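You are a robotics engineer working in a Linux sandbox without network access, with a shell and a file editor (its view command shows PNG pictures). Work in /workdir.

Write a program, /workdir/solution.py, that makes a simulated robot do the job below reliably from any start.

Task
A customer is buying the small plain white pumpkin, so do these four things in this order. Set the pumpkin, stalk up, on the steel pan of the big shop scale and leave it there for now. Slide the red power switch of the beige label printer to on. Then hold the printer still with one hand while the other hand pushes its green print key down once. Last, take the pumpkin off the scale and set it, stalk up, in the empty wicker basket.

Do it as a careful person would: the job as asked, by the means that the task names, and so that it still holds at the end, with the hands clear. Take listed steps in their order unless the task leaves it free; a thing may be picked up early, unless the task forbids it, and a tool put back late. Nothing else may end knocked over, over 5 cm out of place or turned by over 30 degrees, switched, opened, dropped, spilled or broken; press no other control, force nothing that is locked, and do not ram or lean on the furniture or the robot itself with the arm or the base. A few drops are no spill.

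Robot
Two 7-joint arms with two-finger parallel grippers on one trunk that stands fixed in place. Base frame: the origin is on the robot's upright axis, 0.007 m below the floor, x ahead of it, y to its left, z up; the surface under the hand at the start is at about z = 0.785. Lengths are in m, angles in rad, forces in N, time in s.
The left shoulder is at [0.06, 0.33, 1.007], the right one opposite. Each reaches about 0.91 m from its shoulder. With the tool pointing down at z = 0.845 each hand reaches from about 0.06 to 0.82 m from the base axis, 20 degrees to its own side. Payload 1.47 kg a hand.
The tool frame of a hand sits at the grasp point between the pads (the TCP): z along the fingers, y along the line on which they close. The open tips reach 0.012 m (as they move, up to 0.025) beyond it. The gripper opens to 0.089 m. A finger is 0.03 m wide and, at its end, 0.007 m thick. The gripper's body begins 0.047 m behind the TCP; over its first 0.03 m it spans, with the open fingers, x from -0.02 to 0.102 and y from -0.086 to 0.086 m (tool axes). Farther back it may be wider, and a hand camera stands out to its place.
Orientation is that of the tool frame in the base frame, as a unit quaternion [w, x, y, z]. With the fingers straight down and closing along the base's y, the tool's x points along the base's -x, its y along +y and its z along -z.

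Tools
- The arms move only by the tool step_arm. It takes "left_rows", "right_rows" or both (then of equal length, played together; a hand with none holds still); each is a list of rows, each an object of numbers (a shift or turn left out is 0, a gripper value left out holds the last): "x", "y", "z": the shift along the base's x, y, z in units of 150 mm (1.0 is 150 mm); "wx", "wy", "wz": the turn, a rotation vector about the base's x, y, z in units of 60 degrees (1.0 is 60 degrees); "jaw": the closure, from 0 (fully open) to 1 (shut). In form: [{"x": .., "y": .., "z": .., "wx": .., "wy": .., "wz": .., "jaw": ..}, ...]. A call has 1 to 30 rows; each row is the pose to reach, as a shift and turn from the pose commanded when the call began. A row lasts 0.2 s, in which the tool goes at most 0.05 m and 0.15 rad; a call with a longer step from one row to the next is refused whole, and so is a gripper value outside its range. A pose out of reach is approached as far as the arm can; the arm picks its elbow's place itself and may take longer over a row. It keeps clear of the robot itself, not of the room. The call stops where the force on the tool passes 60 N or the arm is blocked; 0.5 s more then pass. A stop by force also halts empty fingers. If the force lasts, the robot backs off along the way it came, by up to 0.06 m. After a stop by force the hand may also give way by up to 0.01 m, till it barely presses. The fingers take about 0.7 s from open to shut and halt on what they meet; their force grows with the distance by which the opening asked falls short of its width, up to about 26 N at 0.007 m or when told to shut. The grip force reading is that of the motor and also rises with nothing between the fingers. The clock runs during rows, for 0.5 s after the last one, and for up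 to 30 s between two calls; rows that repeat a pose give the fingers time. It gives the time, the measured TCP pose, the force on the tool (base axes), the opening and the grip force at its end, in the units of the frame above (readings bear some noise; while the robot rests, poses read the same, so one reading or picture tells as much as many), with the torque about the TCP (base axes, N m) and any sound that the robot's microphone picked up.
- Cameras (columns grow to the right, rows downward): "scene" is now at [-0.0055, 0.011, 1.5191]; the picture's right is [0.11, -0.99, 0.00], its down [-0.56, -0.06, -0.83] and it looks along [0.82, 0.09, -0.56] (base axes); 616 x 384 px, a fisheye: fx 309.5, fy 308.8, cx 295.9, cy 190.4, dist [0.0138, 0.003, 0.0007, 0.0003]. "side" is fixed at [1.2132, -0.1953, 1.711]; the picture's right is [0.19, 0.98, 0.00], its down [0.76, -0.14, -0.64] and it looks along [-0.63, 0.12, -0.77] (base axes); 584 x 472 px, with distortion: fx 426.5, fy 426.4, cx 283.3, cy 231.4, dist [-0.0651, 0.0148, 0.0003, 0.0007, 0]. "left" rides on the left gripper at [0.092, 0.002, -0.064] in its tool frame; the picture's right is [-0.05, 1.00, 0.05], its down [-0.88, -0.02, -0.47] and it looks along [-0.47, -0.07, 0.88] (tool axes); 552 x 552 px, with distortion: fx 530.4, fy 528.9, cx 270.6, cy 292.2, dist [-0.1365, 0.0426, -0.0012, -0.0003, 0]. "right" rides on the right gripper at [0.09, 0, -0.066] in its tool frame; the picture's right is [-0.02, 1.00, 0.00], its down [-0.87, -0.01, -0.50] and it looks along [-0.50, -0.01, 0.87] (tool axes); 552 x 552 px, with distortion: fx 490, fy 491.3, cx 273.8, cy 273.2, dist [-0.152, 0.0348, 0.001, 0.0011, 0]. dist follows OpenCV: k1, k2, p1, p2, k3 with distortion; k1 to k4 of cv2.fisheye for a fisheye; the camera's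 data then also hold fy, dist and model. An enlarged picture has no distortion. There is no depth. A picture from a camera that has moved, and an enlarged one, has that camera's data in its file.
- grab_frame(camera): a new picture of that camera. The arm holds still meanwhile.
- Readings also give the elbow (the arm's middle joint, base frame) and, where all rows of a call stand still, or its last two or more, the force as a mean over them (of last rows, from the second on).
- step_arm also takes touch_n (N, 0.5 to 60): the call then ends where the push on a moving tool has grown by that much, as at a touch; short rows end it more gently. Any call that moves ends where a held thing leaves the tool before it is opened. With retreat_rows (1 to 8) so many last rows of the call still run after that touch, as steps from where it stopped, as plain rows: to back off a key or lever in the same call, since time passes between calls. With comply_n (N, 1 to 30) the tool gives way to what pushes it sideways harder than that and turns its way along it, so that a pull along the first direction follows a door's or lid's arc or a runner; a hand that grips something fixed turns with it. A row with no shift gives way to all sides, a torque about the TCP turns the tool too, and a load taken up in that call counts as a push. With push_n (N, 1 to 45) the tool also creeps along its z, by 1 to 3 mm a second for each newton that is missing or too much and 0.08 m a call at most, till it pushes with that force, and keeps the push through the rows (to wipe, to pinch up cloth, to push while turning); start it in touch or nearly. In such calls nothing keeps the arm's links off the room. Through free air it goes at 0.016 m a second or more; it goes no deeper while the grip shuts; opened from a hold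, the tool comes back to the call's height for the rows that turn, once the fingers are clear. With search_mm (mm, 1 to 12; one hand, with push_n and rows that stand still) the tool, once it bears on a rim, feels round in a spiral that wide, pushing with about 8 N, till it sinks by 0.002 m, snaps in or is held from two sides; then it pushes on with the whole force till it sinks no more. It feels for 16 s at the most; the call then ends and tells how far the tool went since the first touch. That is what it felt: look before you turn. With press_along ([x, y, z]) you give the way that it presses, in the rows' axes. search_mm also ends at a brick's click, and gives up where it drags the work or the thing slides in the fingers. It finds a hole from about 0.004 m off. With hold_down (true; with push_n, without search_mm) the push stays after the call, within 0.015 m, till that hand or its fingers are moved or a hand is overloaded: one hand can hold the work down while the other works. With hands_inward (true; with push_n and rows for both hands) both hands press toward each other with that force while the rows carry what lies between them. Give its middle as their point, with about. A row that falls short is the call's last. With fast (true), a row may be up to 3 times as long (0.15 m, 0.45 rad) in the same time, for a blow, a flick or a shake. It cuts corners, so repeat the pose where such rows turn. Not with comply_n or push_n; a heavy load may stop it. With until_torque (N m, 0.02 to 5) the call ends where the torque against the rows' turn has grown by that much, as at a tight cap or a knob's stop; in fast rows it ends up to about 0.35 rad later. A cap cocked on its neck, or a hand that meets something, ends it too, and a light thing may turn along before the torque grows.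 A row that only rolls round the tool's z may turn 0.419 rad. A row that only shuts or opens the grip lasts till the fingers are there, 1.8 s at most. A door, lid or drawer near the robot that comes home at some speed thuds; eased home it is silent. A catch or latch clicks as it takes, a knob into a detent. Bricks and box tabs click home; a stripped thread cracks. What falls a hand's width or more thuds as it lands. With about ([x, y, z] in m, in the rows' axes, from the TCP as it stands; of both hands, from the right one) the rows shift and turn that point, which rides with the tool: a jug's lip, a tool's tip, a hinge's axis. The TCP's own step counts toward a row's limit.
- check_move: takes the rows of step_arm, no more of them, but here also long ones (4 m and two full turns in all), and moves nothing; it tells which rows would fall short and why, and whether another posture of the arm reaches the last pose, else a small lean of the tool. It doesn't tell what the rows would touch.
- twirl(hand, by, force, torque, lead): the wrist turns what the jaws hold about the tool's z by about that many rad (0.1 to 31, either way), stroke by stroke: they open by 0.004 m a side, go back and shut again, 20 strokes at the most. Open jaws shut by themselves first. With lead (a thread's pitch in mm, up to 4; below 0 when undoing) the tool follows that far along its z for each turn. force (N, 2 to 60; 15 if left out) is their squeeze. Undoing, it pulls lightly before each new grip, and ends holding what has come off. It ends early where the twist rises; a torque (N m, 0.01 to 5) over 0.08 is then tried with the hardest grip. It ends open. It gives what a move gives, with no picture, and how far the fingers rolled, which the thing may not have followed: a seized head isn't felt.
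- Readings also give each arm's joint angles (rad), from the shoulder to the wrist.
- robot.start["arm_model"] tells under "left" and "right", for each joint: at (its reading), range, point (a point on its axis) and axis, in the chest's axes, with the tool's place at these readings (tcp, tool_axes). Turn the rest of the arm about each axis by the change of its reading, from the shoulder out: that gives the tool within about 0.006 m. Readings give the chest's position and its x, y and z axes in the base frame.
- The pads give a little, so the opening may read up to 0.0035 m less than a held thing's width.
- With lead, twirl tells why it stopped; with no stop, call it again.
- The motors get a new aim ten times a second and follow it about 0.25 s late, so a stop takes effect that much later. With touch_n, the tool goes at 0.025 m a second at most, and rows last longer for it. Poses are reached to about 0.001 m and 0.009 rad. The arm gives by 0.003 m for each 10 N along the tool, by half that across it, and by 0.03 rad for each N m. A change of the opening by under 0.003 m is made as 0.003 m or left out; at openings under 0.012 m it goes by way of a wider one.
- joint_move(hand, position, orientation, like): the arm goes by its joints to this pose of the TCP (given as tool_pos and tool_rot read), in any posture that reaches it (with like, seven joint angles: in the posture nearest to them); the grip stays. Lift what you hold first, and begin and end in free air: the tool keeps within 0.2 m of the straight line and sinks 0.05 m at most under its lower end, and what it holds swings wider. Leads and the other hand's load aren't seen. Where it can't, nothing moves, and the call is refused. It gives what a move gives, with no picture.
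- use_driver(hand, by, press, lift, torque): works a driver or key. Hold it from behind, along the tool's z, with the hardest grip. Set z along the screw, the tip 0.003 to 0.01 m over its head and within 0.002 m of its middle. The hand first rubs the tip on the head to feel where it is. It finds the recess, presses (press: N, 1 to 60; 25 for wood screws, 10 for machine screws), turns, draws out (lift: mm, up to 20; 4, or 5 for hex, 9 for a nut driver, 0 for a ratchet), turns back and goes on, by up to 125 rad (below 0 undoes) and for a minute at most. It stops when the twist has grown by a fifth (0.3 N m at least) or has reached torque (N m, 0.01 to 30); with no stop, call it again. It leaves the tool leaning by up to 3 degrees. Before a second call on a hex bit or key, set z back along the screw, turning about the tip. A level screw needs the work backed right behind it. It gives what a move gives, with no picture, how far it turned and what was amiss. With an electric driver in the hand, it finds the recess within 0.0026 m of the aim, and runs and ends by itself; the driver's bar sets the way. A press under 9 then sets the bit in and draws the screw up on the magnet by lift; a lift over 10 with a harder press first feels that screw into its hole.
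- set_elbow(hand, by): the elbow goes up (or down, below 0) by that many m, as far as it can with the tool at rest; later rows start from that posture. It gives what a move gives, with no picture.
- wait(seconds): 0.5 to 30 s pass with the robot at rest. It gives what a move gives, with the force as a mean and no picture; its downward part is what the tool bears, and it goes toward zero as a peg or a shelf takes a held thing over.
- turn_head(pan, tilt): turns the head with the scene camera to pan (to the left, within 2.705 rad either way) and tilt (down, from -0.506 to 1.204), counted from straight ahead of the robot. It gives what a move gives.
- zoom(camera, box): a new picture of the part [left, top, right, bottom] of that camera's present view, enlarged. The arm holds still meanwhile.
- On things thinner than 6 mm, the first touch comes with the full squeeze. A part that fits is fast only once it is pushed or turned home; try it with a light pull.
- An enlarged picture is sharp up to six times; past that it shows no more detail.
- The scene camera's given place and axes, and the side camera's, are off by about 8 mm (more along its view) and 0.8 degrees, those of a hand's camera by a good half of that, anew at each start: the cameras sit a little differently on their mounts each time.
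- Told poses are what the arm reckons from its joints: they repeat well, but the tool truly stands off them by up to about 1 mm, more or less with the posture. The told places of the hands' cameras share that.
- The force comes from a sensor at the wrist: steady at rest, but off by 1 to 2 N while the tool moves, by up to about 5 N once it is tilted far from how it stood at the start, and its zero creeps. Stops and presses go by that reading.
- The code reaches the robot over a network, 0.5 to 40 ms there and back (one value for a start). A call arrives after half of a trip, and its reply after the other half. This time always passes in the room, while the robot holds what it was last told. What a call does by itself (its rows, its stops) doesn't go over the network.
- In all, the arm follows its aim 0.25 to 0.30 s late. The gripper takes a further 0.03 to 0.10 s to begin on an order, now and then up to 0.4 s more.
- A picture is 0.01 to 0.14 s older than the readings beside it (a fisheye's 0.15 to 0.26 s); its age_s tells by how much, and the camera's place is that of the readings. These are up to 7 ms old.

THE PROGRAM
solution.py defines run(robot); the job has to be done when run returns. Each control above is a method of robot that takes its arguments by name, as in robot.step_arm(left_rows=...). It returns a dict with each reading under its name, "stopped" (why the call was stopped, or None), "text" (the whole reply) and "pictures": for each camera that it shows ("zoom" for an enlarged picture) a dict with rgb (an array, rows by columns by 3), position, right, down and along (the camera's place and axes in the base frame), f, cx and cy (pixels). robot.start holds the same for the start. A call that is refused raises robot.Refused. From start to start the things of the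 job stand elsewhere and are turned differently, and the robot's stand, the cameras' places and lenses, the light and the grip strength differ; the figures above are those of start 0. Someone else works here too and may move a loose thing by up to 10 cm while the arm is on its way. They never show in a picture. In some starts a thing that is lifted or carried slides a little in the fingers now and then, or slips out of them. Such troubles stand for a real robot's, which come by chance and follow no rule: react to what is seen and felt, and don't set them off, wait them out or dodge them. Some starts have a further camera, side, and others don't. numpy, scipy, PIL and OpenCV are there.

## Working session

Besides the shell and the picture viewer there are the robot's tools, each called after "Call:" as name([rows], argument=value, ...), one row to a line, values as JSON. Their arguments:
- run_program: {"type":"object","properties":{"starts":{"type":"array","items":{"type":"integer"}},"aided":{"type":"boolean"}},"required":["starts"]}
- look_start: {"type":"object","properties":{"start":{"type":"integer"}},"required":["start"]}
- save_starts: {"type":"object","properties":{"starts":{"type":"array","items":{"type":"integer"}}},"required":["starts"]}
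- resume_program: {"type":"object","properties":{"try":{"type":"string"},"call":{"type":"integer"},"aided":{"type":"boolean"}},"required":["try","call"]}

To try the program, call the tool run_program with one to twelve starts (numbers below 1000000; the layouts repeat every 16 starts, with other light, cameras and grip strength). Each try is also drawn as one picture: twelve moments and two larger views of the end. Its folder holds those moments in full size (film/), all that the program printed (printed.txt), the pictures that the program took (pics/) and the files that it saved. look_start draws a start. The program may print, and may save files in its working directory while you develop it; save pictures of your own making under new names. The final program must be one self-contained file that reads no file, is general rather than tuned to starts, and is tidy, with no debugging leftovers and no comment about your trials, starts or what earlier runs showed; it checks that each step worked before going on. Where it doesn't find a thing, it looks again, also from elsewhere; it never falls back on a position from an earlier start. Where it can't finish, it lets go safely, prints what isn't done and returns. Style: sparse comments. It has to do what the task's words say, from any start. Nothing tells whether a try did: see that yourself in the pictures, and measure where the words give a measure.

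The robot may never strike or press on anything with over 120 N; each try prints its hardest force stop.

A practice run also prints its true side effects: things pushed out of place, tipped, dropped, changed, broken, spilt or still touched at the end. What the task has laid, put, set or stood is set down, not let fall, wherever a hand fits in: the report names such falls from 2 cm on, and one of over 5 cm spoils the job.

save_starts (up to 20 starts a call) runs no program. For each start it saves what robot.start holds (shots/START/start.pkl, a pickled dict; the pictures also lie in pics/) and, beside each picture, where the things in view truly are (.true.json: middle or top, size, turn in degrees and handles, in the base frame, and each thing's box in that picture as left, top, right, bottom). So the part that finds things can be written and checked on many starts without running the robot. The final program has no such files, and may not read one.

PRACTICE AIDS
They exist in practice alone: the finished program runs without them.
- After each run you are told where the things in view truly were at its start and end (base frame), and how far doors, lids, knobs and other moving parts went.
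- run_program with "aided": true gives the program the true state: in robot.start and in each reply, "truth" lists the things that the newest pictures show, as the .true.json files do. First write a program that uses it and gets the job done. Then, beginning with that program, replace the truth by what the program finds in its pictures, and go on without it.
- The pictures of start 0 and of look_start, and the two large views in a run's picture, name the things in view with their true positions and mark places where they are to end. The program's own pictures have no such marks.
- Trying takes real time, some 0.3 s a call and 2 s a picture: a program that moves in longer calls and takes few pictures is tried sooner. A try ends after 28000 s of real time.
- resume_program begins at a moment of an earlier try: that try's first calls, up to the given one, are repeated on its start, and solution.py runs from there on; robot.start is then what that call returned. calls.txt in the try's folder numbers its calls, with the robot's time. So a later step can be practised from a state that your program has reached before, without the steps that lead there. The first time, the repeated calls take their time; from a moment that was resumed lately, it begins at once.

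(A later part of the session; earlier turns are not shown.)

Call:
run_program(starts=[399520,348353,241922,174099,945812,958213,404358,606007,939960,723657,297226,579931])

```text
start 399520: the program ran to its end; ended at 436 s after 264 calls; force stops 0; side effects: none; picture: runs/041_start399520/film.png
truly, at the start (base frame, m): white pumpkin middle [0.413, -0.33, 0.818], turned -29.0 degrees; shop scale pan top [0.831, -0.178, 0.893], turned -90.0 degrees; power switch of the label printer middle [0.428, -0.141, 0.872], slid to 0.0 (shut 0.0, open 0.016); label printer middle [0.38, -0.098, 0.824], turned 93.0 degrees; print key middle [0.423, -0.065, 0.871], slid to -0.0 (shut 0.0, open 0.004); basket top [0.335, 0.287, 0.794], turned 90.0 degrees; lid of the label printer middle [0.326, -0.101, 0.867], turned to -0.0 degrees (shut 0.0, open 105.0); wicker basket middle [0.335, 0.287, 0.847], turned 90.0 degrees; ink pad middle [0.574, 0.108, 0.793], turned -132.0 degrees; rubber stamp middle [0.563, 0.227, 0.825], turned -35.0 degrees; order card middle [0.548, -0.047, 0.786], turned -101.0 degrees; lid of the ink pad middle [0.629, 0.059, 0.787], turned to 180.0 degrees (shut 0.0, open 180.0)
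truly, at the end (base frame, m): white pumpkin middle [0.314, 0.288, 0.826], turned -28.0 degrees; shop scale pan top [0.831, -0.178, 0.893], turned -90.0 degrees; power switch of the label printer middle [0.427, -0.123, 0.872], slid to 0.0164 (shut 0.0, open 0.016); label printer middle [0.38, -0.097, 0.824], turned 94.0 degrees; print key middle [0.423, -0.063, 0.871], slid to -0.0 (shut 0.0, open 0.004); basket top [0.335, 0.287, 0.794], turned 90.0 degrees; acorn squash middle [0.396, -0.552, 0.837], turned -54.0 degrees; lid middle [0.605, 0.661, 0.894], turned -90.0 degrees
truly, parts that move: power switch of the label printer slides from 0 (shut) to 16 (open) mm: 0 at the start, 0 to 16.4 on the way, 16.4 at the end; print key slides from 0 (shut) to 4 (open) mm: -0 at the start, -0 to 4.1 on the way, -0 at the end; lid of the label printer turns from 0 (shut) to 105 (open) degrees: -0 at the start, -0 to -0 on the way, -0 at the end; lid of the ink pad turns from 0 (shut) to 180 (open) degrees: 180 at the start, 180 to 180 on the way, 180 at the end; shop scale tare button slides from 0 (shut) to 2 (open) mm: -0 at the start, -0 to -0 on the way, -0 at the end
Done.

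start 348353: the program ran to its end; ended at 479 s after 291 calls; force stops 0; side effects: none; picture: runs/041_start348353/film.png
truly, at the start (base frame, m): white pumpkin middle [0.515, -0.358, 0.741], turned -121.0 degrees; shop scale pan top [0.84, -0.03, 0.81], turned -84.0 degrees; power switch of the label printer middle [0.432, 0.083, 0.791], slid to -0.0 (shut 0.0, open 0.015); label printer middle [0.375, 0.1, 0.747], turned 119.0 degrees; print key middle [0.398, 0.145, 0.79], slid to -0.0 (shut 0.0, open 0.004); basket top [0.334, 0.401, 0.719], turned -84.0 degrees; lid of the label printer middle [0.332, 0.076, 0.787], turned to -0.0 degrees (shut 0.0, open 105.0); ink pad middle [0.572, 0.242, 0.718], turned -79.0 degrees; rubber stamp middle [0.51, 0.363, 0.748], turned -56.0 degrees; wicker basket middle [0.334, 0.401, 0.768], turned -84.0 degrees; order card middle [0.571, 0.065, 0.712], turned -95.0 degrees; lid of the ink pad middle [0.639, 0.255, 0.713], turned to 180.0 degrees (shut 0.0, open 180.0); shop scale tare button middle [0.694, -0.102, 0.772], slid to -0.0 (shut 0.0, open 0.002)
truly, at the end (base frame, m): white pumpkin middle [0.333, 0.403, 0.749], turned -31.0 degrees; shop scale pan top [0.84, -0.03, 0.81], turned -84.0 degrees; power switch of the label printer middle [0.422, 0.099, 0.791], slid to 0.015 (shut 0.0, open 0.015); label printer middle [0.373, 0.102, 0.747], turned 120.0 degrees; print key middle [0.395, 0.148, 0.79], slid to -0.0 (shut 0.0, open 0.004); basket top [0.334, 0.401, 0.719], turned -84.0 degrees; flask cup middle [0.477, -0.521, 0.929], turned 104.0 degrees; vacuum flask middle [0.477, -0.521, 0.83], turned 104.0 degrees; lid middle [0.584, 0.715, 0.811], turned -31.0 degrees
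truly, parts that move: power switch of the label printer slides from 0 (shut) to 15 (open) mm: -0 at the start, -0 to 15 on the way, 15 at the end; print key slides from 0 (shut) to 4 (open) mm: -0 at the start, -0 to 3.8 on the way, -0 at the end; lid of the label printer turns from 0 (shut) to 105 (open) degrees: -0 at the start, -0 to -0 on the way, -0 at the end; lid of the ink pad turns from 0 (shut) to 180 (open) degrees: 180 at the start, 180 to 180 on the way, 180 at the end; shop scale tare button slides from 0 (shut) to 2 (open) mm: -0 at the start, -0 to -0 on the way, -0 at the end
Done.

start 241922: the program ran to its end; ended at 420 s after 249 calls; force stops 0; side effects: none; picture: runs/041_start241922/film.png
truly, at the start (base frame, m): white pumpkin middle [0.458, -0.196, 0.754], turned 92.0 degrees; shop scale pan top [0.777, -0.153, 0.825], turned -89.0 degrees; power switch of the label printer middle [0.235, -0.104, 0.805], slid to 0.0 (shut 0.0, open 0.015); label printer middle [0.275, -0.15, 0.76], turned -94.0 degrees; print key middle [0.23, -0.176, 0.804], slid to -0.0 (shut 0.0, open 0.004); basket top [0.287, 0.234, 0.731], turned -92.0 degrees; lid of the label printer middle [0.325, -0.153, 0.801], turned to -0.0 degrees (shut 0.0, open 105.0); onion squash middle [0.497, -0.414, 0.786], turned -94.0 degrees; ink pad middle [0.495, 0.12, 0.73], turned -101.0 degrees; wicker basket middle [0.287, 0.234, 0.781], turned -92.0 degrees; rubber stamp middle [0.458, 0.245, 0.761], turned -87.0 degrees; order card middle [0.51, -0.032, 0.724], turned -100.0 degrees; shop scale tare button middle [0.62, -0.214, 0.785], slid to -0.0 (shut 0.0, open 0.002); lid of the ink pad middle [0.564, 0.106, 0.725], turned to 180.0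 degrees (shut 0.0, open 180.0); full label roll middle [0.661, 0.095, 0.752], turned -101.0 degrees
truly, at the end (base frame, m): white pumpkin middle [0.29, 0.233, 0.762], turned -131.0 degrees; shop scale pan top [0.777, -0.153, 0.825], turned -89.0 degrees; power switch of the label printer middle [0.232, -0.122, 0.805], slid to 0.0154 (shut 0.0, open 0.015); label printer middle [0.274, -0.152, 0.76], turned -92.0 degrees; print key middle [0.229, -0.179, 0.804], slid to -0.0 (shut 0.0, open 0.004); basket top [0.287, 0.234, 0.731], turned -92.0 degrees; lid middle [0.558, 0.634, 0.826], turned -89.0 degrees; seed tub middle [0.558, 0.634, 0.775], turned -89.0 degrees
truly, parts that move: power switch of the label printer slides from 0 (shut) to 15 (open) mm: 0 at the start, 0 to 15.4 on the way, 15.4 at the end; print key slides from 0 (shut) to 4 (open) mm: -0 at the start, -0 to 3.9 on the way, -0 at the end; lid of the label printer turns from 0 (shut) to 105 (open) degrees: -0 at the start, -0 to -0 on the way, -0 at the end; shop scale tare button slides from 0 (shut) to 2 (open) mm: -0 at the start, -0 to -0 on the way, -0 at the end; lid of the ink pad turns from 0 (shut) to 180 (open) degrees: 180 at the start, 180 to 180 on the way, 180 at the end
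Done.

start 174099: the program ran to its end; ended at 459 s after 263 calls; force stops 0; side effects: none; picture: runs/041_start174099/film.png
truly, at the start (base frame, m): white pumpkin middle [0.333, -0.284, 0.744], turned -2.0 degrees; shop scale pan top [0.789, -0.222, 0.813], turned -92.0 degrees; power switch of the label printer middle [0.286, -0.118, 0.794], slid to -0.0 (shut 0.0, open 0.015); label printer middle [0.329, -0.16, 0.749], turned -89.0 degrees; print key middle [0.288, -0.189, 0.793], slid to -0.0 (shut 0.0, open 0.004); basket top [0.351, 0.297, 0.721], turned 88.0 degrees; lid of the label printer middle [0.379, -0.159, 0.79], turned to -0.0 degrees (shut 0.0, open 105.0); ink pad middle [0.526, 0.044, 0.721], turned -135.0 degrees
truly, at the end (base frame, m): white pumpkin middle [0.352, 0.295, 0.751], turned -134.0 degrees; shop scale pan top [0.789, -0.222, 0.813], turned -92.0 degrees; power switch of the label printer middle [0.287, -0.133, 0.794], slid to 0.0152 (shut 0.0, open 0.015); label printer middle [0.329, -0.16, 0.749], turned -89.0 degrees; print key middle [0.288, -0.189, 0.793], slid to -0.0 (shut 0.0, open 0.004); basket top [0.351, 0.297, 0.721], turned 88.0 degrees; lid middle [0.561, 0.597, 0.815], turned -95.0 degrees
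truly, parts that move: power switch of the label printer slides from 0 (shut) to 15 (open) mm: -0 at the start, -0 to 15.2 on the way, 15.2 at the end; print key slides from 0 (shut) to 4 (open) mm: -0 at the start, -0 to 3.8 on the way, -0 at the end; lid of the label printer turns from 0 (shut) to 105 (open) degrees: -0 at the start, -0 to -0 on the way, -0 at the end; shop scale tare button slides from 0 (shut) to 2 (open) mm: -0 at the start, -0 to -0 on the way, -0 at the end; lid of the ink pad turns from 0 (shut) to 180 (open) degrees: 179.9 at the start, 179.9 to 179.9 on the way, 179.9 at the end
Done.

start 945812: the program ran to its end; ended at 405 s after 260 calls; force stops 0; side effects: none; picture: runs/041_start945812/film.png
truly, at the start (base frame, m): white pumpkin middle [0.439, -0.296, 0.741], turned -26.0 degrees; shop scale pan top [0.795, -0.1, 0.809], turned -94.0 degrees; power switch of the label printer middle [0.332, 0.096, 0.79], slid to 0.0 (shut 0.0, open 0.015); label printer middle [0.375, 0.057, 0.746], turned -87.0 degrees; print key middle [0.335, 0.027, 0.789], slid to -0.0 (shut 0.0, open 0.004); basket top [0.396, 0.387, 0.719], turned -94.0 degrees; lid of the label printer middle [0.423, 0.059, 0.786], turned to -0.0 degrees (shut 0.0, open 105.0); flask cup middle [0.73, 0.24, 0.926], turned -140.0 degrees; wicker basket middle [0.396, 0.387, 0.767], turned -94.0 degrees; ink pad middle [0.561, 0.156, 0.718], turned -102.0 degrees; rubber stamp middle [0.567, 0.281, 0.748], turned -13.0 degrees; order card middle [0.549, 0.037, 0.712], turned -105.0 degrees; shop scale tare button middle [0.64, -0.145, 0.771], slid to -0.0 (shut 0.0, open 0.002)
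truly, at the end (base frame, m): white pumpkin middle [0.395, 0.361, 0.748], turned -26.0 degrees; shop scale pan top [0.795, -0.1, 0.809], turned -94.0 degrees; power switch of the label printer middle [0.331, 0.077, 0.79], slid to 0.0148 (shut 0.0, open 0.015); label printer middle [0.374, 0.054, 0.746], turned -86.0 degrees; print key middle [0.335, 0.023, 0.789], slid to -0.0 (shut 0.0, open 0.004); basket top [0.396, 0.387, 0.719], turned -94.0 degrees; funnel middle [0.343, -0.473, 0.769], turned 66.0 degrees
truly, parts that move: power switch of the label printer slides from 0 (shut) to 15 (open) mm: 0 at the start, 0 to 14.8 on the way, 14.8 at the end; print key slides from 0 (shut) to 4 (open) mm: -0 at the start, -0 to 3.7 on the way, -0 at the end; lid of the label printer turns from 0 (shut) to 105 (open) degrees: -0 at the start, -0 to -0 on the way, -0 at the end; shop scale tare button slides from 0 (shut) to 2 (open) mm: -0 at the start, -0 to -0 on the way, -0 at the end; lid of the ink pad turns from 0 (shut) to 180 (open) degrees: 180 at the start, 180 to 180 on the way, 180 at the end
Done.

start 958213: the program ran to its end; ended at 417 s after 259 calls; force stops 0; side effects: none; picture: runs/041_start958213/film.png
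truly, at the start (base frame, m): white pumpkin middle [0.57, -0.172, 0.748], turned 150.0 degrees; shop scale pan top [0.845, -0.082, 0.817], turned -85.0 degrees; power switch of the label printer middle [0.403, -0.035, 0.798], slid to -0.0 (shut 0.0, open 0.015); label printer middle [0.351, -0.062, 0.754], turned 163.0 degrees; print key middle [0.336, -0.014, 0.797], slid to -0.0 (shut 0.0, open 0.004); basket top [0.338, 0.381, 0.727], turned -90.0 degrees; lid of the label printer middle [0.336, -0.109, 0.794], turned to -0.0 degrees (shut 0.0, open 105.0); onion squash middle [0.592, -0.383, 0.78], turned 71.0 degrees; ink pad middle [0.536, 0.152, 0.726], turned -85.0 degrees; shop scale tare button middle [0.697, -0.152, 0.779], slid to -0.0 (shut 0.0, open 0.002); rubber stamp middle [0.528, 0.29, 0.756], turned -61.0 degrees; wicker basket middle [0.338, 0.381, 0.775], turned -90.0 degrees
truly, at the end (base frame, m): white pumpkin middle [0.33, 0.379, 0.756], turned 140.0 degrees; shop scale pan top [0.845, -0.082, 0.817], turned -85.0 degrees; power switch of the label printer middle [0.388, -0.029, 0.798], slid to 0.015 (shut 0.0, open 0.015); label printer middle [0.35, -0.062, 0.754], turned 164.0 degrees; print key middle [0.334, -0.014, 0.797], slid to -0.0 (shut 0.0, open 0.004); basket top [0.338, 0.381, 0.727], turned -90.0 degrees; lid middle [0.577, 0.689, 0.819], turned -78.0 degrees
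truly, parts that move: power switch of the label printer slides from 0 (shut) to 15 (open) mm: -0 at the start, -0 to 15 on the way, 15 at the end; print key slides from 0 (shut) to 4 (open) mm: -0 at the start, -0 to 3.7 on the way, -0 at the end; lid of the label printer turns from 0 (shut) to 105 (open) degrees: -0 at the start, -0 to -0 on the way, -0 at the end; shop scale tare button slides from 0 (shut) to 2 (open) mm: -0 at the start, -0 to -0 on the way, -0 at the end; lid of the ink pad turns from 0 (shut) to 180 (open) degrees: 180 at the start, 180 to 180 on the way, 180 at the end
Done.

start 404358: the program ran to its end; ended at 410 s after 249 calls; force stops 0; side effects: none; picture: runs/041_start404358/film.png
truly, at the start (base frame, m): white pumpkin middle [0.275, -0.325, 0.815], turned -92.0 degrees; shop scale pan top [0.87, -0.114, 0.891], turned -96.0 degrees; power switch of the label printer middle [0.401, 0.128, 0.869], slid to 0.0 (shut 0.0, open 0.016); label printer middle [0.426, 0.068, 0.821], turned -112.0 degrees; print key middle [0.373, 0.057, 0.868], slid to -0.0 (shut 0.0, open 0.004); basket top [0.417, 0.455, 0.791], turned -92.0 degrees; lid of the label printer middle [0.476, 0.049, 0.865], turned to -0.0 degrees (shut 0.0, open 105.0)
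truly, at the end (base frame, m): white pumpkin middle [0.412, 0.421, 0.823], turned -152.0 degrees; shop scale pan top [0.87, -0.114, 0.891], turned -96.0 degrees; power switch of the label printer middle [0.394, 0.112, 0.869], slid to 0.0164 (shut 0.0, open 0.016); label printer middle [0.426, 0.068, 0.821], turned -111.0 degrees; print key middle [0.372, 0.056, 0.868], slid to -0.0 (shut 0.0, open 0.004); wicker basket middle [0.417, 0.455, 0.845], turned -92.0 degrees
truly, parts that move: power switch of the label printer slides from 0 (shut) to 16 (open) mm: 0 at the start, 0 to 16.4 on the way, 16.4 at the end; print key slides from 0 (shut) to 4 (open) mm: -0 at the start, -0 to 4.1 on the way, -0 at the end; lid of the label printer turns from 0 (shut) to 105 (open) degrees: -0 at the start, -0 to -0 on the way, -0 at the end; shop scale tare button slides from 0 (shut) to 2 (open) mm: -0 at the start, -0 to -0 on the way, -0 at the end; lid of the ink pad turns from 0 (shut) to 180 (open) degrees: 180 at the start, 180 to 180 on the way, 180 at the end
Done.

start 606007: the program ran to its end; ended at 462 s after 274 calls; force stops 0; side effects: none; picture: runs/041_start606007/film.png
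truly, at the start (base frame, m): white pumpkin middle [0.396, -0.332, 0.812], turned -131.0 degrees; shop scale pan top [0.827, 0.018, 0.887], turned -90.0 degrees; power switch of the label printer middle [0.298, -0.034, 0.866], slid to 0.0 (shut 0.0, open 0.016); label printer middle [0.322, -0.094, 0.818], turned -113.0 degrees; print key middle [0.268, -0.104, 0.865], slid to -0.0 (shut 0.0, open 0.004); basket top [0.332, 0.392, 0.788], turned -87.0 degrees; lid of the label printer middle [0.371, -0.115, 0.861], turned to -0.0 degrees (shut 0.0, open 105.0); flask cup middle [0.515, -0.466, 1.017], turned 174.0 degrees; vacuum flask middle [0.515, -0.466, 0.909], turned 174.0 degrees; lid middle [0.287, -0.528, 0.888], turned -80.0 degrees
truly, at the end (base frame, m): white pumpkin middle [0.306, 0.392, 0.82], turned -25.0 degrees; shop scale pan top [0.827, 0.018, 0.887], turned -90.0 degrees; power switch of the label printer middle [0.289, -0.051, 0.866], slid to 0.0164 (shut 0.0, open 0.016); label printer middle [0.32, -0.096, 0.818], turned -113.0 degrees; print key middle [0.266, -0.107, 0.865], slid to -0.0 (shut 0.0, open 0.004); basket top [0.332, 0.392, 0.788], turned -87.0 degrees; flask cup middle [0.515, -0.466, 1.017], turned 174.0 degrees; lid middle [0.287, -0.528, 0.888], turned -80.0 degrees; seed tub middle [0.287, -0.528, 0.834], turned -80.0 degrees; vacuum flask middle [0.515, -0.466, 0.909], turned 174.0 degrees
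truly, parts that move: power switch of the label printer slides from 0 (shut) to 16 (open) mm: 0 at the start, 0 to 16.4 on the way, 16.4 at the end; print key slides from 0 (shut) to 4 (open) mm: -0 at the start, -0 to 4.1 on the way, -0 at the end; lid of the label printer turns from 0 (shut) to 105 (open) degrees: -0 at the start, -0 to -0 on the way, -0 at the end; shop scale tare button slides from 0 (shut) to 2 (open) mm: -0 at the start, -0 to -0 on the way, -0 at the end; lid of the ink pad turns from 0 (shut) to 180 (open) degrees: 180 at the start, 180 to 180 on the way, 180 at the end
Done.

start 939960: the program ran to its end; ended at 738 s after 477 calls; force stops 0; side effects: none; picture: runs/041_start939960/film.png
truly, at the start (base frame, m): white pumpkin middle [0.325, -0.16, 0.755], turned -4.0 degrees; shop scale pan top [0.825, -0.07, 0.825], turned -84.0 degrees; power switch of the label printer middle [0.363, -0.007, 0.805], slid to 0.0 (shut 0.0, open 0.015); label printer middle [0.319, 0.035, 0.761], turned 91.0 degrees; print key middle [0.361, 0.065, 0.804], slid to -0.0 (shut 0.0, open 0.004); basket top [0.329, 0.312, 0.733], turned 96.0 degrees; lid of the label printer middle [0.269, 0.034, 0.801], turned to -0.0 degrees (shut 0.0, open 105.0); wicker basket middle [0.329, 0.312, 0.782], turned 96.0 degrees; rubber stamp middle [0.521, 0.267, 0.762], turned -26.0 degrees; order card middle [0.552, 0.026, 0.725], turned -95.0 degrees; onion squash middle [0.517, -0.369, 0.787], turned -41.0 degrees; shop scale tare button middle [0.676, -0.143, 0.786], slid to -0.0 (shut 0.0, open 0.002); ink pad middle [0.542, 0.162, 0.732], turned -86.0 degrees
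truly, at the end (base frame, m): white pumpkin middle [0.327, 0.287, 0.763], turned 72.0 degrees; shop scale pan top [0.825, -0.07, 0.825], turned -84.0 degrees; power switch of the label printer middle [0.363, 0.012, 0.805], slid to 0.0152 (shut 0.0, open 0.015); label printer middle [0.319, 0.038, 0.761], turned 92.0 degrees; print key middle [0.36, 0.069, 0.804], slid to -0.0 (shut 0.0, open 0.004); basket top [0.329, 0.312, 0.733], turned 96.0 degrees; lid middle [0.581, 0.715, 0.826], turned -82.0 degrees
truly, parts that move: power switch of the label printer slides from 0 (shut) to 15 (open) mm: 0 at the start, 0 to 15.2 on the way, 15.2 at the end; print key slides from 0 (shut) to 4 (open) mm: -0 at the start, -0 to 3.8 on the way, -0 at the end; lid of the label printer turns from 0 (shut) to 105 (open) degrees: -0 at the start, -0 to -0 on the way, -0 at the end; shop scale tare button slides from 0 (shut) to 2 (open) mm: -0 at the start, -0 to -0 on the way, -0 at the end; lid of the ink pad turns from 0 (shut) to 180 (open) degrees: 180 at the start, 180 to 180 on the way, 180 at the end
Held up: the pumpkin sticks in the hand.
Done.

start 723657: the program ran to its end; ended at 483 s after 280 calls; force stops 0; side effects: none; picture: runs/041_start723657/film.png
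truly, at the start (base frame, m): white pumpkin middle [0.408, -0.143, 0.84], turned -166.0 degrees; shop scale pan top [0.834, -0.017, 0.918], turned -93.0 degrees; power switch of the label printer middle [0.269, 0.068, 0.896], slid to 0.0 (shut 0.0, open 0.017); label printer middle [0.284, 0.133, 0.846], turned 32.0 degrees; print key middle [0.336, 0.11, 0.895], slid to -0.0 (shut 0.0, open 0.004); basket top [0.37, 0.529, 0.815], turned -93.0 degrees; lid of the label printer middle [0.255, 0.18, 0.891], turned to -0.0 degrees (shut 0.0, open 105.0); shop scale tare button middle [0.658, -0.071, 0.875], slid to -0.0 (shut 0.0, open 0.002)
truly, at the end (base frame, m): white pumpkin middle [0.339, 0.499, 0.848], turned 103.0 degrees; shop scale pan top [0.834, -0.017, 0.918], turned -93.0 degrees; power switch of the label printer middle [0.283, 0.077, 0.896], slid to 0.0169 (shut 0.0, open 0.017); label printer middle [0.284, 0.133, 0.846], turned 32.0 degrees; print key middle [0.336, 0.11, 0.895], slid to -0.0 (shut 0.0, open 0.004); basket top [0.37, 0.529, 0.815], turned -93.0 degrees; wicker basket middle [0.37, 0.529, 0.87], turned -93.0 degrees
truly, parts that move: power switch of the label printer slides from 0 (shut) to 17 (open) mm: 0 at the start, 0 to 16.9 on the way, 16.9 at the end; print key slides from 0 (shut) to 4 (open) mm: -0 at the start, -0 to 4.2 on the way, -0 at the end; lid of the label printer turns from 0 (shut) to 105 (open) degrees: -0 at the start, -0 to -0 on the way, -0 at the end; shop scale tare button slides from 0 (shut) to 2 (open) mm: -0 at the start, -0 to -0 on the way, -0 at the end; lid of the ink pad turns from 0 (shut) to 180 (open) degrees: 180 at the start, 180 to 180 on the way, 180 at the end
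Done.

start 297226: the program ran to its end; ended at 440 s after 261 calls; force stops 0; side effects: none; picture: runs/041_start297226/film.png
truly, at the start (base frame, m): white pumpkin middle [0.485, -0.306, 0.728], turned -55.0 degrees; shop scale pan top [0.831, -0.132, 0.796], turned -86.0 degrees; power switch of the label printer middle [0.359, -0.1, 0.777], slid to 0.0 (shut 0.0, open 0.015); label printer middle [0.41, -0.129, 0.733], turned -75.0 degrees; print key middle [0.377, -0.167, 0.776], slid to -0.0 (shut 0.0, open 0.004); basket top [0.369, 0.297, 0.706], turned -86.0 degrees; lid of the label printer middle [0.457, -0.117, 0.773], turned to -0.0 degrees (shut 0.0, open 105.0); funnel middle [0.51, -0.533, 0.757], turned -34.0 degrees; ink pad middle [0.562, 0.097, 0.705], turned -119.0 degrees; wicker basket middle [0.369, 0.297, 0.754], turned -86.0 degrees; order card middle [0.568, -0.029, 0.699], turned -97.0 degrees; shop scale tare button middle [0.683, -0.198, 0.758], slid to -0.0 (shut 0.0, open 0.002); rubber stamp middle [0.53, 0.267, 0.735], turned -71.0 degrees; lid of the ink pad middle [0.621, 0.065, 0.7], turned to 180.0 degrees (shut 0.0, open 180.0)
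truly, at the end (base frame, m): white pumpkin middle [0.372, 0.3, 0.735], turned -11.0 degrees; shop scale pan top [0.831, -0.132, 0.796], turned -86.0 degrees; power switch of the label printer middle [0.363, -0.114, 0.777], slid to 0.0149 (shut 0.0, open 0.015); label printer middle [0.41, -0.129, 0.734], turned -75.0 degrees; print key middle [0.377, -0.167, 0.776], slid to -0.0 (shut 0.0, open 0.004); basket top [0.369, 0.297, 0.706], turned -86.0 degrees; onion squash middle [0.39, 0.616, 0.759], turned 114.0 degrees; lid middle [0.561, 0.625, 0.797], turned -52.0 degrees
truly, parts that move: power switch of the label printer slides from 0 (shut) to 15 (open) mm: 0 at the start, 0 to 14.9 on the way, 14.9 at the end; print key slides from 0 (shut) to 4 (open) mm: -0 at the start, -0 to 3.7 on the way, -0 at the end; lid of the label printer turns from 0 (shut) to 105 (open) degrees: -0 at the start, -0 to -0 on the way, -0 at the end; shop scale tare button slides from 0 (shut) to 2 (open) mm: -0 at the start, -0 to -0 on the way, -0 at the end; lid of the ink pad turns from 0 (shut) to 180 (open) degrees: 180 at the start, 180 to 180 on the way, 180 at the end
Done.

start 579931: the program ran to its end; ended at 416 s after 263 calls; force stops 0; side effects: none; picture: runs/041_start579931/film.png
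truly, at the start (base frame, m): white pumpkin middle [0.316, -0.252, 0.776], turned 125.0 degrees; shop scale pan top [0.825, -0.246, 0.848], turned -97.0 degrees; power switch of the label printer middle [0.363, 0.05, 0.828], slid to -0.0 (shut 0.0, open 0.016); label printer middle [0.412, 0.012, 0.782], turned -82.0 degrees; print key middle [0.373, -0.023, 0.827], slid to -0.0 (shut 0.0, open 0.004); basket top [0.434, 0.288, 0.753], turned -97.0 degrees; lid of the label printer middle [0.462, 0.02, 0.823], turned to -0.0 degrees (shut 0.0, open 105.0); wicker basket middle [0.434, 0.288, 0.804], turned -97.0 degrees; shop scale tare button middle [0.66, -0.285, 0.808], slid to -0.0 (shut 0.0, open 0.002); rubber stamp middle [0.587, 0.176, 0.784], turned -65.0 degrees; funnel middle [0.437, -0.497, 0.806], turned -83.0 degrees; order card middle [0.574, -0.088, 0.746], turned -108.0 degrees; ink pad middle [0.633, 0.055, 0.752], turned -103.0 degrees
truly, at the end (base frame, m): white pumpkin middle [0.431, 0.287, 0.784], turned 156.0 degrees; shop scale pan top [0.825, -0.246, 0.848], turned -97.0 degrees; power switch of the label printer middle [0.363, 0.027, 0.828], slid to 0.0156 (shut 0.0, open 0.016); label printer middle [0.411, 0.007, 0.782], turned -80.0 degrees; print key middle [0.373, -0.029, 0.827], slid to -0.0 (shut 0.0, open 0.004); basket top [0.434, 0.288, 0.753], turned -97.0 degrees; acorn squash middle [0.409, 0.621, 0.794], turned -52.0 degrees; funnel middle [0.437, -0.497, 0.806], turned -83.0 degrees
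truly, parts that move: power switch of the label printer slides from 0 (shut) to 16 (open) mm: -0 at the start, -0 to 15.6 on the way, 15.6 at the end; print key slides from 0 (shut) to 4 (open) mm: -0 at the start, -0 to 3.9 on the way, -0 at the end; lid of the label printer turns from 0 (shut) to 105 (open) degrees: -0 at the start, -0 to -0 on the way, -0 at the end; shop scale tare button slides from 0 (shut) to 2 (open) mm: -0 at the start, -0 to -0 on the way, -0 at the end; lid of the ink pad turns from 0 (shut) to 180 (open) degrees: 180 at the start, 180 to 180 on the way, 180 at the end
Done.
```

```bash
cd /workdir && cp -r src dev/src_041; grep -n "PLAN\|PICK\|SEE pumpkin\|STOP\|SURVEY" runs/041_start939960/trace.txt | cut -c1-180; for d in runs/041_*; do echo $d $(grep -c "left the tool" $d/trace.txt) $(grep -c "PICK False" $d/trace.txt) $(grep -c "PICK True" $d/trace.txt); done
```

```text
19:SURVEY counter 0.7246 scale [ 0.8275 -0.0686] 6 0.941 0.47; basket [0.3278 0.313 ] 6 0.949 0.37; printer [0.3188 0.036 ] 2 0.964 1.19; pumpkin [ 0.3243 -0.1626] 0 0.950 0.95; co
22:SEE pumpkin [ 0.3254 -0.1627  0.7246] t0 yaw -4 size 0.952 fit 0.94
25:PLAN right lean 16 tilt 23 grasp [ 0.3262 -0.1579  0.7539] side -1 to [ 0.7983 -0.1062  0.8532] endtilt 23 top 0.898
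35:PICK True lean 16 tilt 23 side -1 size 0.952 w/s 0.0857 off(tool) [  5.1  -3.1 -13.3] grip 25.4
58:SEE pumpkin [ 0.7917 -0.1084  0.8242] t0 yaw -94 size 0.952 fit 1.00
163:SEE pumpkin [ 0.7915 -0.1084  0.8247] t0 yaw -94 size 0.952 fit 1.00
166:PLAN right lean 10 tilt 28 grasp [ 0.7955 -0.1088  0.8506] side -1 to [0.3301 0.3162 0.759 ] endtilt 28 top 0.911
176:PICK True lean 10 tilt 28 side -1 size 0.952 w/s 0.0861 off(tool) [  7.   -2.7 -12. ] grip 25.7
179: 388.4 r carry<bring_pumpkin 22  p [ 0.7437 -0.0619  0.8931] F [-1.2 -0.7  0.4] w 0.0732 oF [-2.  1. -1.] j3 -1.2  STOP stopped in row 6 (right hand): the held thing left the t
321:SURVEY counter 0.7244 scale [ 0.8258 -0.0697] 6 0.941 0.44; basket [0.3275 0.3127] 6 0.949 0.38; printer [0.318  0.0381] 2 0.970 1.27; pumpkin [ 0.7962 -0.1087] 0 0.952 1.00; c
325:SEE pumpkin [ 0.7653 -0.1044  0.8245] t0 yaw -79 size 0.952 fit 0.99
328:SEE pumpkin [ 0.7656 -0.1046  0.8243] t0 yaw -79 size 0.952 fit 0.97
331:PLAN right lean 0 tilt 18 grasp [ 0.7704 -0.1049  0.8399] side -1 to [0.3267 0.2871 0.7486] endtilt 18 top 0.902
341:PICK True lean 0 tilt 18 side -1 size 0.952 w/s 0.0861 off(tool) [  4.4   0.3 -18.5] grip 25.3
368:SEE pumpkin [0.3268 0.2849 0.7337] t0 yaw 72 size 0.952 fit 0.92
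runs/041_start174099 0 0 2
runs/041_start241922 0 0 2
runs/041_start297226 0 0 2
runs/041_start348353 0 0 2
runs/041_start399520 0 0 2
runs/041_start404358 0 0 2
runs/041_start579931 0 0 2
runs/041_start606007 0 0 2
runs/041_start723657 0 0 2
runs/041_start939960 1 0 3
runs/041_start945812 0 0 2
runs/041_start958213 0 0 2
```

```bash
cd /workdir && sed -n '167,215p;296,306p' runs/041_start939960/trace.txt | sed 's/oF.*j3//' | cut -c1-140
```

```text
 369.2 r jaw<bring_pumpkin 2  p [ 0.7519 -0.1092  0.9293] F [ 0.1 -0.4  0.4] w 0.0884  -1.3  
 370.6 r steady_force<tare 4  p [ 0.7519 -0.1092  0.9294] F [ 0.  -0.2  0.5] w 0.0884  -1.3  
 372.6 r pick<bring_pumpkin 7 {'touch_n': 4} p [ 0.7666 -0.108   0.9031] F [-0.3 -0.2  0.4] w 0.0884  -1.2  
STANDS pumpkin True
 376.5 r pick<bring_pumpkin 11 {'touch_n': 5} p [ 0.7869 -0.1093  0.866 ] F [-0.2 -0.2  0.8] w 0.0888  -1.2  
 380.9 r pick<bring_pumpkin 19 {'touch_n': 6} p [ 0.7964 -0.1095  0.8512] F [ 0.8 -0.2  2.3] w 0.0888  -1.1  TOUCH
 382.1 r jaw<pick 2  p [ 0.7963 -0.109   0.8533] F [-0.8 -1.4  4.8] w 0.082  -1.1  
 383.3 r pick<bring_pumpkin 3  p [ 0.796  -0.1086  0.8641] F [-0.2 -0.3 -2.2] w 0.082  -1.1  
 384.7 r steady_force<load 4  p [ 0.7963 -0.1088  0.8647] F [-0.2 -0.5 -1.8] w 0.082  -1.1  
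PICK True lean 10 tilt 28 side -1 size 0.952 w/s 0.0861 off(tool) [  7.   -2.7 -12. ] grip 25.7
 385.9 r carry<bring_pumpkin 3  p [ 0.7951 -0.1088  0.8861] F [ 0.  -0.2 -2. ] w 0.082  -1.2  
 386.7 r carry<bring_pumpkin 1  p [ 0.7954 -0.109   0.8851] F [-0.1 -0.2 -1.8] w 0.082  -1.2  
 388.4 r carry<bring_pumpkin 22  p [ 0.7437 -0.0619  0.8931] F [-1.2 -0.7  0.4] w 0.0732  -1.2  STOP stopped in row 6 (right hand): the held
 390.2 r carry<bring_pumpkin 6  p [ 0.7958 -0.1099  0.8872] F [-0.9 -0.7  3.7] w 0.0728  -1.1  
 391.6 r steady_force<tare 4  p [ 0.7959 -0.1099  0.8871] F [-0.9 -0.8  3.5] w 0.0728  -1.1  
 392.9 r steady_force<load 4  p [ 0.796  -0.11    0.8871] F [-0.3 -0.8  3.3] w 0.0728  -1.1  
 394.3 r set_down<landed 22 {'touch_n': 2} p [ 0.7962 -0.1106  0.8867] F [ 0.2 -0.8  0.7] w 0.0728  -1.1  TOUCH
 395.2 r set_down<landed 1  p [ 0.7956 -0.1084  0.8864] F [0.  0.1 2.2] w 0.0728  -1.1  
 396.6 r steady_force<load 4  p [ 0.7956 -0.1086  0.8863] F [0.4 0.9 2.8] w 0.0728  -1.1  
 397.4 r set_down<landed 1  p [ 0.7957 -0.1087  0.8863] F [0.4 0.5 4.1] w 0.0728  -1.1  
 398.8 r steady_force<load 4  p [ 0.7957 -0.1087  0.8862] F [0.7 0.5 3.9] w 0.0728  -1.1  
 399.6 r set_down<landed 1  p [ 0.796  -0.1089  0.8861] F [0.4 0.5 5.1] w 0.0728  -1.1  
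 401.0 r steady_force<load 4  p [ 0.7961 -0.1089  0.886 ] F [0.8 0.5 4.8] w 0.0728  -1.1  
 402.4 r set_down<landed 22 {'touch_n': 2} p [ 0.7965 -0.1097  0.8852] F [-0.1 -0.1  1.5] w 0.0728  -1.1  TOUCH
 403.2 r set_down<landed 1  p [ 0.7959 -0.1091  0.8853] F [ 0.8 -1.3  2.9] w 0.0728  -1.1  
 404.6 r steady_force<load 4  p [ 0.7958 -0.1089  0.8853] F [ 1.1 -0.7  3.1] w 0.0728  -1.1  
 405.4 r set_down<landed 1  p [ 0.7959 -0.1089  0.8852] F [ 0.8 -0.8  4.2] w 0.0728  -1.1  
 406.8 r steady_force<load 4  p [ 0.7959 -0.109   0.8852] F [ 0.9 -1.1  4.1] w 0.0728  -1.1  
 407.5 r set_down<landed 1  p [ 0.796  -0.109   0.8851] F [ 0.4 -0.9  5.2] w 0.0728  -1.1  
 408.9 r steady_force<load 4  p [ 0.7961 -0.1091  0.885 ] F [ 0.9 -0.9  5. ] w 0.0728  -1.1  
 410.2 r set_down<landed 22 {'touch_n': 2} p [ 0.7961 -0.109   0.8843] F [ 0.3 -0.7  1.5] w 0.0728  -1.1  TOUCH
 411.0 r set_down<landed 1  p [ 0.7961 -0.1085  0.8843] F [ 0.3 -0.2  2.6] w 0.0728  -1.1  
 412.4 r steady_force<load 4  p [ 0.7961 -0.1087  0.8843] F [0.9 0.2 3.1] w 0.0728  -1.1  
 413.2 r set_down<landed 1  p [ 0.7962 -0.1087  0.8842] F [ 0.7 -0.1  4.3] w 0.0728  -1.1  
 414.6 r steady_force<load 4  p [ 0.7963 -0.1088  0.8841] F [ 0.9 -0.1  4.2] w 0.0728  -1.1  
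 415.4 r set_down<landed 1  p [ 0.7959 -0.1089  0.8841] F [1.6 0.  5.3] w 0.0728  -1.1  
 416.7 r steady_force<load 4  p [ 0.7962 -0.109   0.8839] F [1.2 0.1 4.8] w 0.0728  -1.1  
 418.0 r set_down<landed 22 {'touch_n': 2} p [ 0.7959 -0.1094  0.8836] F [ 0.2 -0.1  1.3] w 0.0728  -1.1  TOUCH
 418.8 r set_down<landed 1  p [ 0.796  -0.1089  0.8837] F [ 0.3 -0.2  2.1] w 0.0728  -1.1  
 420.2 r steady_force<load 4  p [ 0.796  -0.1091  0.8836] F [1.2 0.4 3. ] w 0.0728  -1.1  
 420.9 r set_down<landed 1  p [ 0.7961 -0.1091  0.8835] F [0.8 0.2 4. ] w 0.0728  -1.1  
 422.3 r steady_force<load 4  p [ 0.7962 -0.1092  0.8834] F [ 0.9 -0.1  3.9] w 0.0728  -1.1  
 423.1 r set_down<landed 1  p [ 0.7958 -0.1093  0.8834] F [ 2.  -0.2  4.9] w 0.0728  -1.1  
 424.5 r steady_force<load 4  p [ 0.7958 -0.1093  0.8833] F [ 1.9 -0.2  4.8] w 0.0728  -1.1  
 425.9 r set_down<landed 22 {'touch_n': 2} p [ 0.7961 -0.1094  0.8806] F [-0.1 -0.1  0.7] w 0.0728  -1.1  TOUCH
 426.7 r set_down<landed 1  p [ 0.796  -0.1083  0.8808] F [-0.1 -0.3  0.5] w 0.0728  -1.1  
 428.1 r steady_force<load 4  p [ 0.7963 -0.1084  0.8807] F [ 0.2 -0.3  0.6] w 0.0728  -1.1  
 429.7 r set_down<landed 1  p [ 0.7963 -0.1086  0.8806] F [0.3 0.7 3.2] w 0.0728  -1.1  
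 431.1 r steady_force<load 4  p [ 0.7963 -0.1086  0.8806] F [0.4 0.5 3.1] w 0.0728  -1.1  
 525.8 r steady_force<load 4  p [ 0.7954 -0.1102  0.8639] F [-0.1 -0.4  0.6] w 0.0888  -1.1  
 526.6 r set_down<release 1  p [ 0.7954 -0.1101  0.8617] F [-0.1 -0.3  0.6] w 0.0888  -1.1  
 529.0 r stand_clear 9  p [ 0.7521 -0.1107  0.9413] F [-0.2 -0.4  0.4] w 0.0888  -1.2  
 530.2 r follow_route<park 2  p [ 0.7526 -0.1109  0.9723] F [ 0.  -0.1  0.5] w 0.0888  -1.2  
 535.2 r follow_route<park 22  p [ 0.3994 -0.574   1.1061] F [0.8 0.1 0.3] w 0.0888  -2.4  
 536.9 r follow_route<park 5  p [ 0.32  -0.68   1.145] F [ 0.2 -0.1  0.3] w 0.0888  -2.5  
 537.7 r follow_route<park 1  p [ 0.3202 -0.6801  1.1449] F [ 0.5 -0.2  0.4] w 0.0888  -2.5  
 542.4 r jaw<look_around 2  p [ 0.3199 -0.6797  1.145 ] F [0.6 0.1 0.5] w 0.0888  -0.0  
 543.3 r look_around 1  p [ 0.3199 -0.6801  1.1799] F [ 0.7 -0.1  0.5] w 0.0888  -0.0  
 546.5 l jaw<look_around 2  p [0.3201 0.6799 1.1436] F [-1.6  0.6 -0.9] w 0.0888  -0.1  
 547.4 l look_around 1  p [0.3202 0.6796 1.1802] F [-1.9  0.7 -0.6] w 0.0888  -0.1  
```

```bash
cd /workdir && for f in runs/03[2-9]_*/trace.txt runs/04*/trace.txt; do grep -B1 -A1 "left the t" $f | sed 's/oF.*j3//; s/stopped in row.*//; s/{.*}//' | cut -c1-110 | sed "s|^|$(echo $f | cut -c6-20) |"; done | head -90; grep -h "left the t" runs/041_start939960/trace.txt | cut -c120-
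```

```text
032_start50/tra  128.8 r carry<bring_pumpkin 1  p [ 0.4643 -0.1965  0.7731] F [ 0.2 -0.3 -2.4] w 0.0828  0.8  
032_start50/tra  130.6 r carry<bring_pumpkin 22  p [ 0.5102 -0.1897  0.8209] F [0.1 0.  0.5] w 0.0  0.9  STOP 
032_start50/tra  131.9 r steady_force<landed 4  p [ 0.5101 -0.1897  0.821 ] F [ 0.1 -0.2  0. ] w 0.0  0.9  
033_start53/tra  133.7 r carry<bring_pumpkin 4  p [ 0.5739 -0.1683  0.7697] F [ 0.1 -0.1 -2.9] w 0.0803  0.5  
033_start53/tra  135.2 r carry<bring_pumpkin 2  p [ 0.5779 -0.1674  0.8011] F [-0.2 -0.9  8.6] w 0.0454  0.5  STOP 
033_start53/tra  136.7 r steady_force<landed 4  p [ 0.5793 -0.1671  0.8055] F [-0.8  1.6 17.9] w 0.0147  0.5  
033_start53/tra --
033_start53/tra 2191.5 r carry<bring_pumpkin 4  p [ 0.5762 -0.1739  0.771 ] F [-1.  -0.1 -3. ] w 0.0803  0.5  
033_start53/tra 2192.9 r carry<bring_pumpkin 2  p [ 0.5766 -0.1742  0.8102] F [-1.1 -0.2 -0.7] w 0.0  0.6  STOP 
033_start53/tra 2194.2 r steady_force<landed 4  p [ 0.5769 -0.1742  0.8104] F [-1.4  0.1 -0.4] w 0.0  0.5  
034_start557385 PICK True lean 33 tilt 32 side -1 size 1.056 w/s 0.0803 off(tool) [-0.3 -6.1 -4.5] grip 25.4
034_start557385  156.5 l carry<bring_pumpkin 5  p [ 0.4049 -0.1418  0.8817] F [ 0.1 -0.3  0. ] w 0.0  2.0  STOP 
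034_start557385  157.8 l steady_force<tare 4  p [ 0.4048 -0.1421  0.882 ] F [ 0.2 -0.3 -0.1] w 0.0  2.0  
034_start654752  128.7 r carry<bring_pumpkin 1  p [ 0.4141 -0.3279  0.8566] F [0.6 0.1 0.6] w 0.0861  -0.3  
034_start654752  130.4 r carry<bring_pumpkin 22  p [ 0.4824 -0.3027  0.8755] F [ 1.  -0.3  3.2] w 0.0408  -0.3  STOP 
034_start654752  130.9 r steady_force<tare 4  p [ 0.4822 -0.3023  0.8755] F [0.5 0.  3.2] w 0.0  -0.3  STOP 
034_start654752  132.7 r jaw<carry 2  p [ 0.482  -0.3023  0.8753] F [0.5 0.  3.3] w 0.0889  -0.3  
034_start654752 --
034_start654752  176.7 r carry<bring_pumpkin 1  p [ 0.4396 -0.3166  0.8566] F [0.4 0.3 0.4] w 0.0863  -0.4  
034_start654752  178.3 r carry<bring_pumpkin 22  p [ 0.4801 -0.3001  0.867 ] F [0.6 0.1 3.2] w 0.0  -0.4  STOP 
034_start654752  179.6 r steady_force<tare 4  p [ 0.4801 -0.3001  0.8671] F [0.4 0.1 3.1] w 0.0  -0.4  
034_start725589  130.3 r carry<bring_pumpkin 4  p [ 0.5738 -0.1677  0.7716] F [-0.6  0.1 -1.2] w 0.0803  0.5  
034_start725589  132.1 r carry<bring_pumpkin 2  p [ 0.5736 -0.1668  0.7923] F [-0.7  0.   0.8] w 0.0  0.5  STOP 
034_start725589  132.7 r steady_force<tare 4  p [ 0.574  -0.1676  0.7928] F [-0.6 -0.3  0.8] w 0.0  0.5  STOP 
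034_start725589  134.2 r jaw<carry 2  p [ 0.5739 -0.1676  0.7927] F [-0.6 -0.3  0.8] w 0.0884  0.5  
034_start777431  371.4 l carry<bring_pumpkin 4  p [0.7842 0.0505 0.9561] F [-0.1 -0.3 -2. ] w 0.0864  -0.1  
034_start777431  373.9 l carry<bring_pumpkin 1  p [0.7843 0.0505 0.9651] F [-0.1  0.2  0.1] w 0.0  -0.1  STOP 
034_start777431  374.4 l steady_force<tare 4  p [0.7842 0.0505 0.9649] F [-0.3  0.   0.1] w 0.0  -0.1  STOP 
034_start777431  376.0 l jaw<carry 2  p [0.7842 0.0504 0.965 ] F [-0.2  0.2  0.2] w 0.0884  -0.1  
036_start120416  123.0 r carry<bring_pumpkin 1  p [ 0.4146 -0.3295  0.8559] F [ 0.3 -0.3 -2.7] w 0.0852  -0.3  
036_start120416  125.8 r carry<bring_pumpkin 22  p [ 0.5296 -0.2857  0.8927] F [ 0.1 -0.3  0. ] w 0.0081  -0.2  STOP 
036_start120416  127.2 r steady_force<tare 4  p [ 0.5296 -0.2857  0.8926] F [ 0.4 -0.1  0.2] w 0.0  -0.2  
036_start262750  133.1 r carry<bring_pumpkin 4  p [ 0.5138 -0.3287  0.9217] F [ 0.  -0.3 -2.2] w 0.0872  1.4  
036_start262750  134.8 r carry<bring_pumpkin 22  p [ 0.5586 -0.3161  0.9385] F [-0.1 -0.2  0. ] w 0.0  1.6 heard: thud STOP 
036_start262750  136.1 r steady_force<tare 4  p [ 0.5584 -0.3162  0.9386] F [-0.2 -0.2 -0.2] w 0.0  1.6  
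036_start345681  133.1 r carry<bring_pumpkin 1  p [ 0.5146 -0.3577  0.7729] F [ 0.2  0.  -2.1] w 0.0809  2.3  
036_start345681  136.1 r carry<bring_pumpkin 22  p [ 0.6102 -0.2623  0.8101] F [0.3 0.1 0.3] w 0.0  2.5  STOP 
036_start345681  137.4 r steady_force<tare 4  p [ 0.6102 -0.2622  0.8101] F [0.3 0.  0.1] w 0.0  2.5  
037_start218506  395.5 r carry<bring_pumpkin 1  p [ 0.7935 -0.1322  0.8564] F [ 0.  -0.2 -2.1] w 0.08  0.4  
037_start218506  399.4 r carry<bring_pumpkin 22  p [0.6518 0.0132 0.8644] F [-0.1  0.1  0.4] w 0.0  0.6  STOP 
037_start218506  400.8 r steady_force<tare 4  p [0.6516 0.0133 0.8643] F [ 0.1 -0.1  0.2] w 0.0  0.6  
038_start212769  145.8 r carry<bring_pumpkin 1  p [ 0.5174 -0.357   0.7729] F [-0.6  0.1 -2.5] w 0.0806  2.4  
038_start212769  147.6 r carry<bring_pumpkin 22  p [ 0.5486 -0.3261  0.7843] F [-0.4 -0.5  1.5] w 0.0576  2.4  STOP 
038_start212769  149.0 r steady_force<tare 4  p [ 0.5488 -0.3263  0.7843] F [-0.5 -0.2  0.6] w 0.0576  2.4  
038_start464252  146.4 r carry<bring_pumpkin 1  p [ 0.4969 -0.1856  0.7632] F [ 0.4  0.1 -2.3] w 0.0812  2.2  
038_start464252  149.1 r carry<bring_pumpkin 22  p [ 0.6041 -0.1613  0.8276] F [ 0.7 -0.2  0.1] w 0.0  2.4  STOP 
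038_start464252  150.4 r steady_force<tare 4  p [ 0.604  -0.1612  0.8276] F [ 0.5 -0.1  0.1] w 0.0  2.4  
038_start713093  135.2 r carry<bring_pumpkin 3  p [ 0.5743 -0.1685  0.8125] F [ 0.6 -0.4 -0.4] w 0.0788  0.5  
038_start713093  135.9 r carry<bring_pumpkin 22  p [ 0.5769 -0.1666  0.8124] F [ 0.3 -0.2 -1. ] w 0.0  0.5  STOP 
038_start713093  137.3 r steady_force<tare 4  p [ 0.5769 -0.1666  0.8124] F [ 0.2 -0.3 -0.7] w 0.0  0.5  
038_start781894  390.2 r carry<bring_pumpkin 1  p [ 0.8247 -0.1371  0.9723] F [ 0.2  0.2 -3.1] w 0.0864  -0.2  
038_start781894  393.4 r carry<bring_pumpkin 22  p [ 0.7297 -0.0057  0.9728] F [ 0.1  0.7 -0.4] w 0.0533  -0.2  STOP 
038_start781894  394.8 r steady_force<tare 4  p [ 0.7293 -0.0055  0.9719] F [ 0.2  0.2 -0.6] w 0.0533  -0.2  
038_start985300  338.4 r carry<bring_pumpkin 4  p [ 0.7647 -0.0923  0.867 ] F [-0.2 -0.4 -2.2] w 0.0796  -0.0  
038_start985300  339.8 r carry<bring_pumpkin 1  p [ 0.7635 -0.0909  0.8748] F [-0.3  0.3  0.1] w 0.0  -0.0  STOP 
038_start985300  340.3 r steady_force<tare 4  p [ 0.7636 -0.0904  0.8748] F [-0.1 -0.3 -0.1] w 0.0  -0.0  STOP 
038_start985300  341.9 r jaw<carry 2  p [ 0.7637 -0.0904  0.8747] F [-0.1 -0.4  0.1] w 0.0887  -0.0  
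038_start985300 --
038_start985300 PICK True lean 16 tilt 31 side -1 size 0.927 w/s 0.0858 off(tool) [ 6.2 -4.2 -8. ] grip 27.9
038_start985300  383.9 r carry<bring_pumpkin 4  p [ 0.7196 -0.1067  0.879 ] F [-1.  -0.6  5.6] w 0.052  0.1  STOP 
038_start985300  385.3 r steady_force<tare 4  p [ 0.7211 -0.1085  0.8848] F [-2.5 -3.  12.7] w 0.0381  0.1  
041_start939960  386.7 r carry<bring_pumpkin 1  p [ 0.7954 -0.109   0.8851] F [-0.1 -0.2 -1.8] w 0.082  -1.2  
041_start939960  388.4 r carry<bring_pumpkin 22  p [ 0.7437 -0.0619  0.8931] F [-1.2 -0.7  0.4] w 0.0732  -1.2  STOP 
041_start939960  390.2 r carry<bring_pumpkin 6  p [ 0.7958 -0.1099  0.8872] F [-0.9 -0.7  3.7] w 0.0728  -1.1  
 stopped in row 6 (right hand): the held thing left the tool; the commanded pose is now the
```

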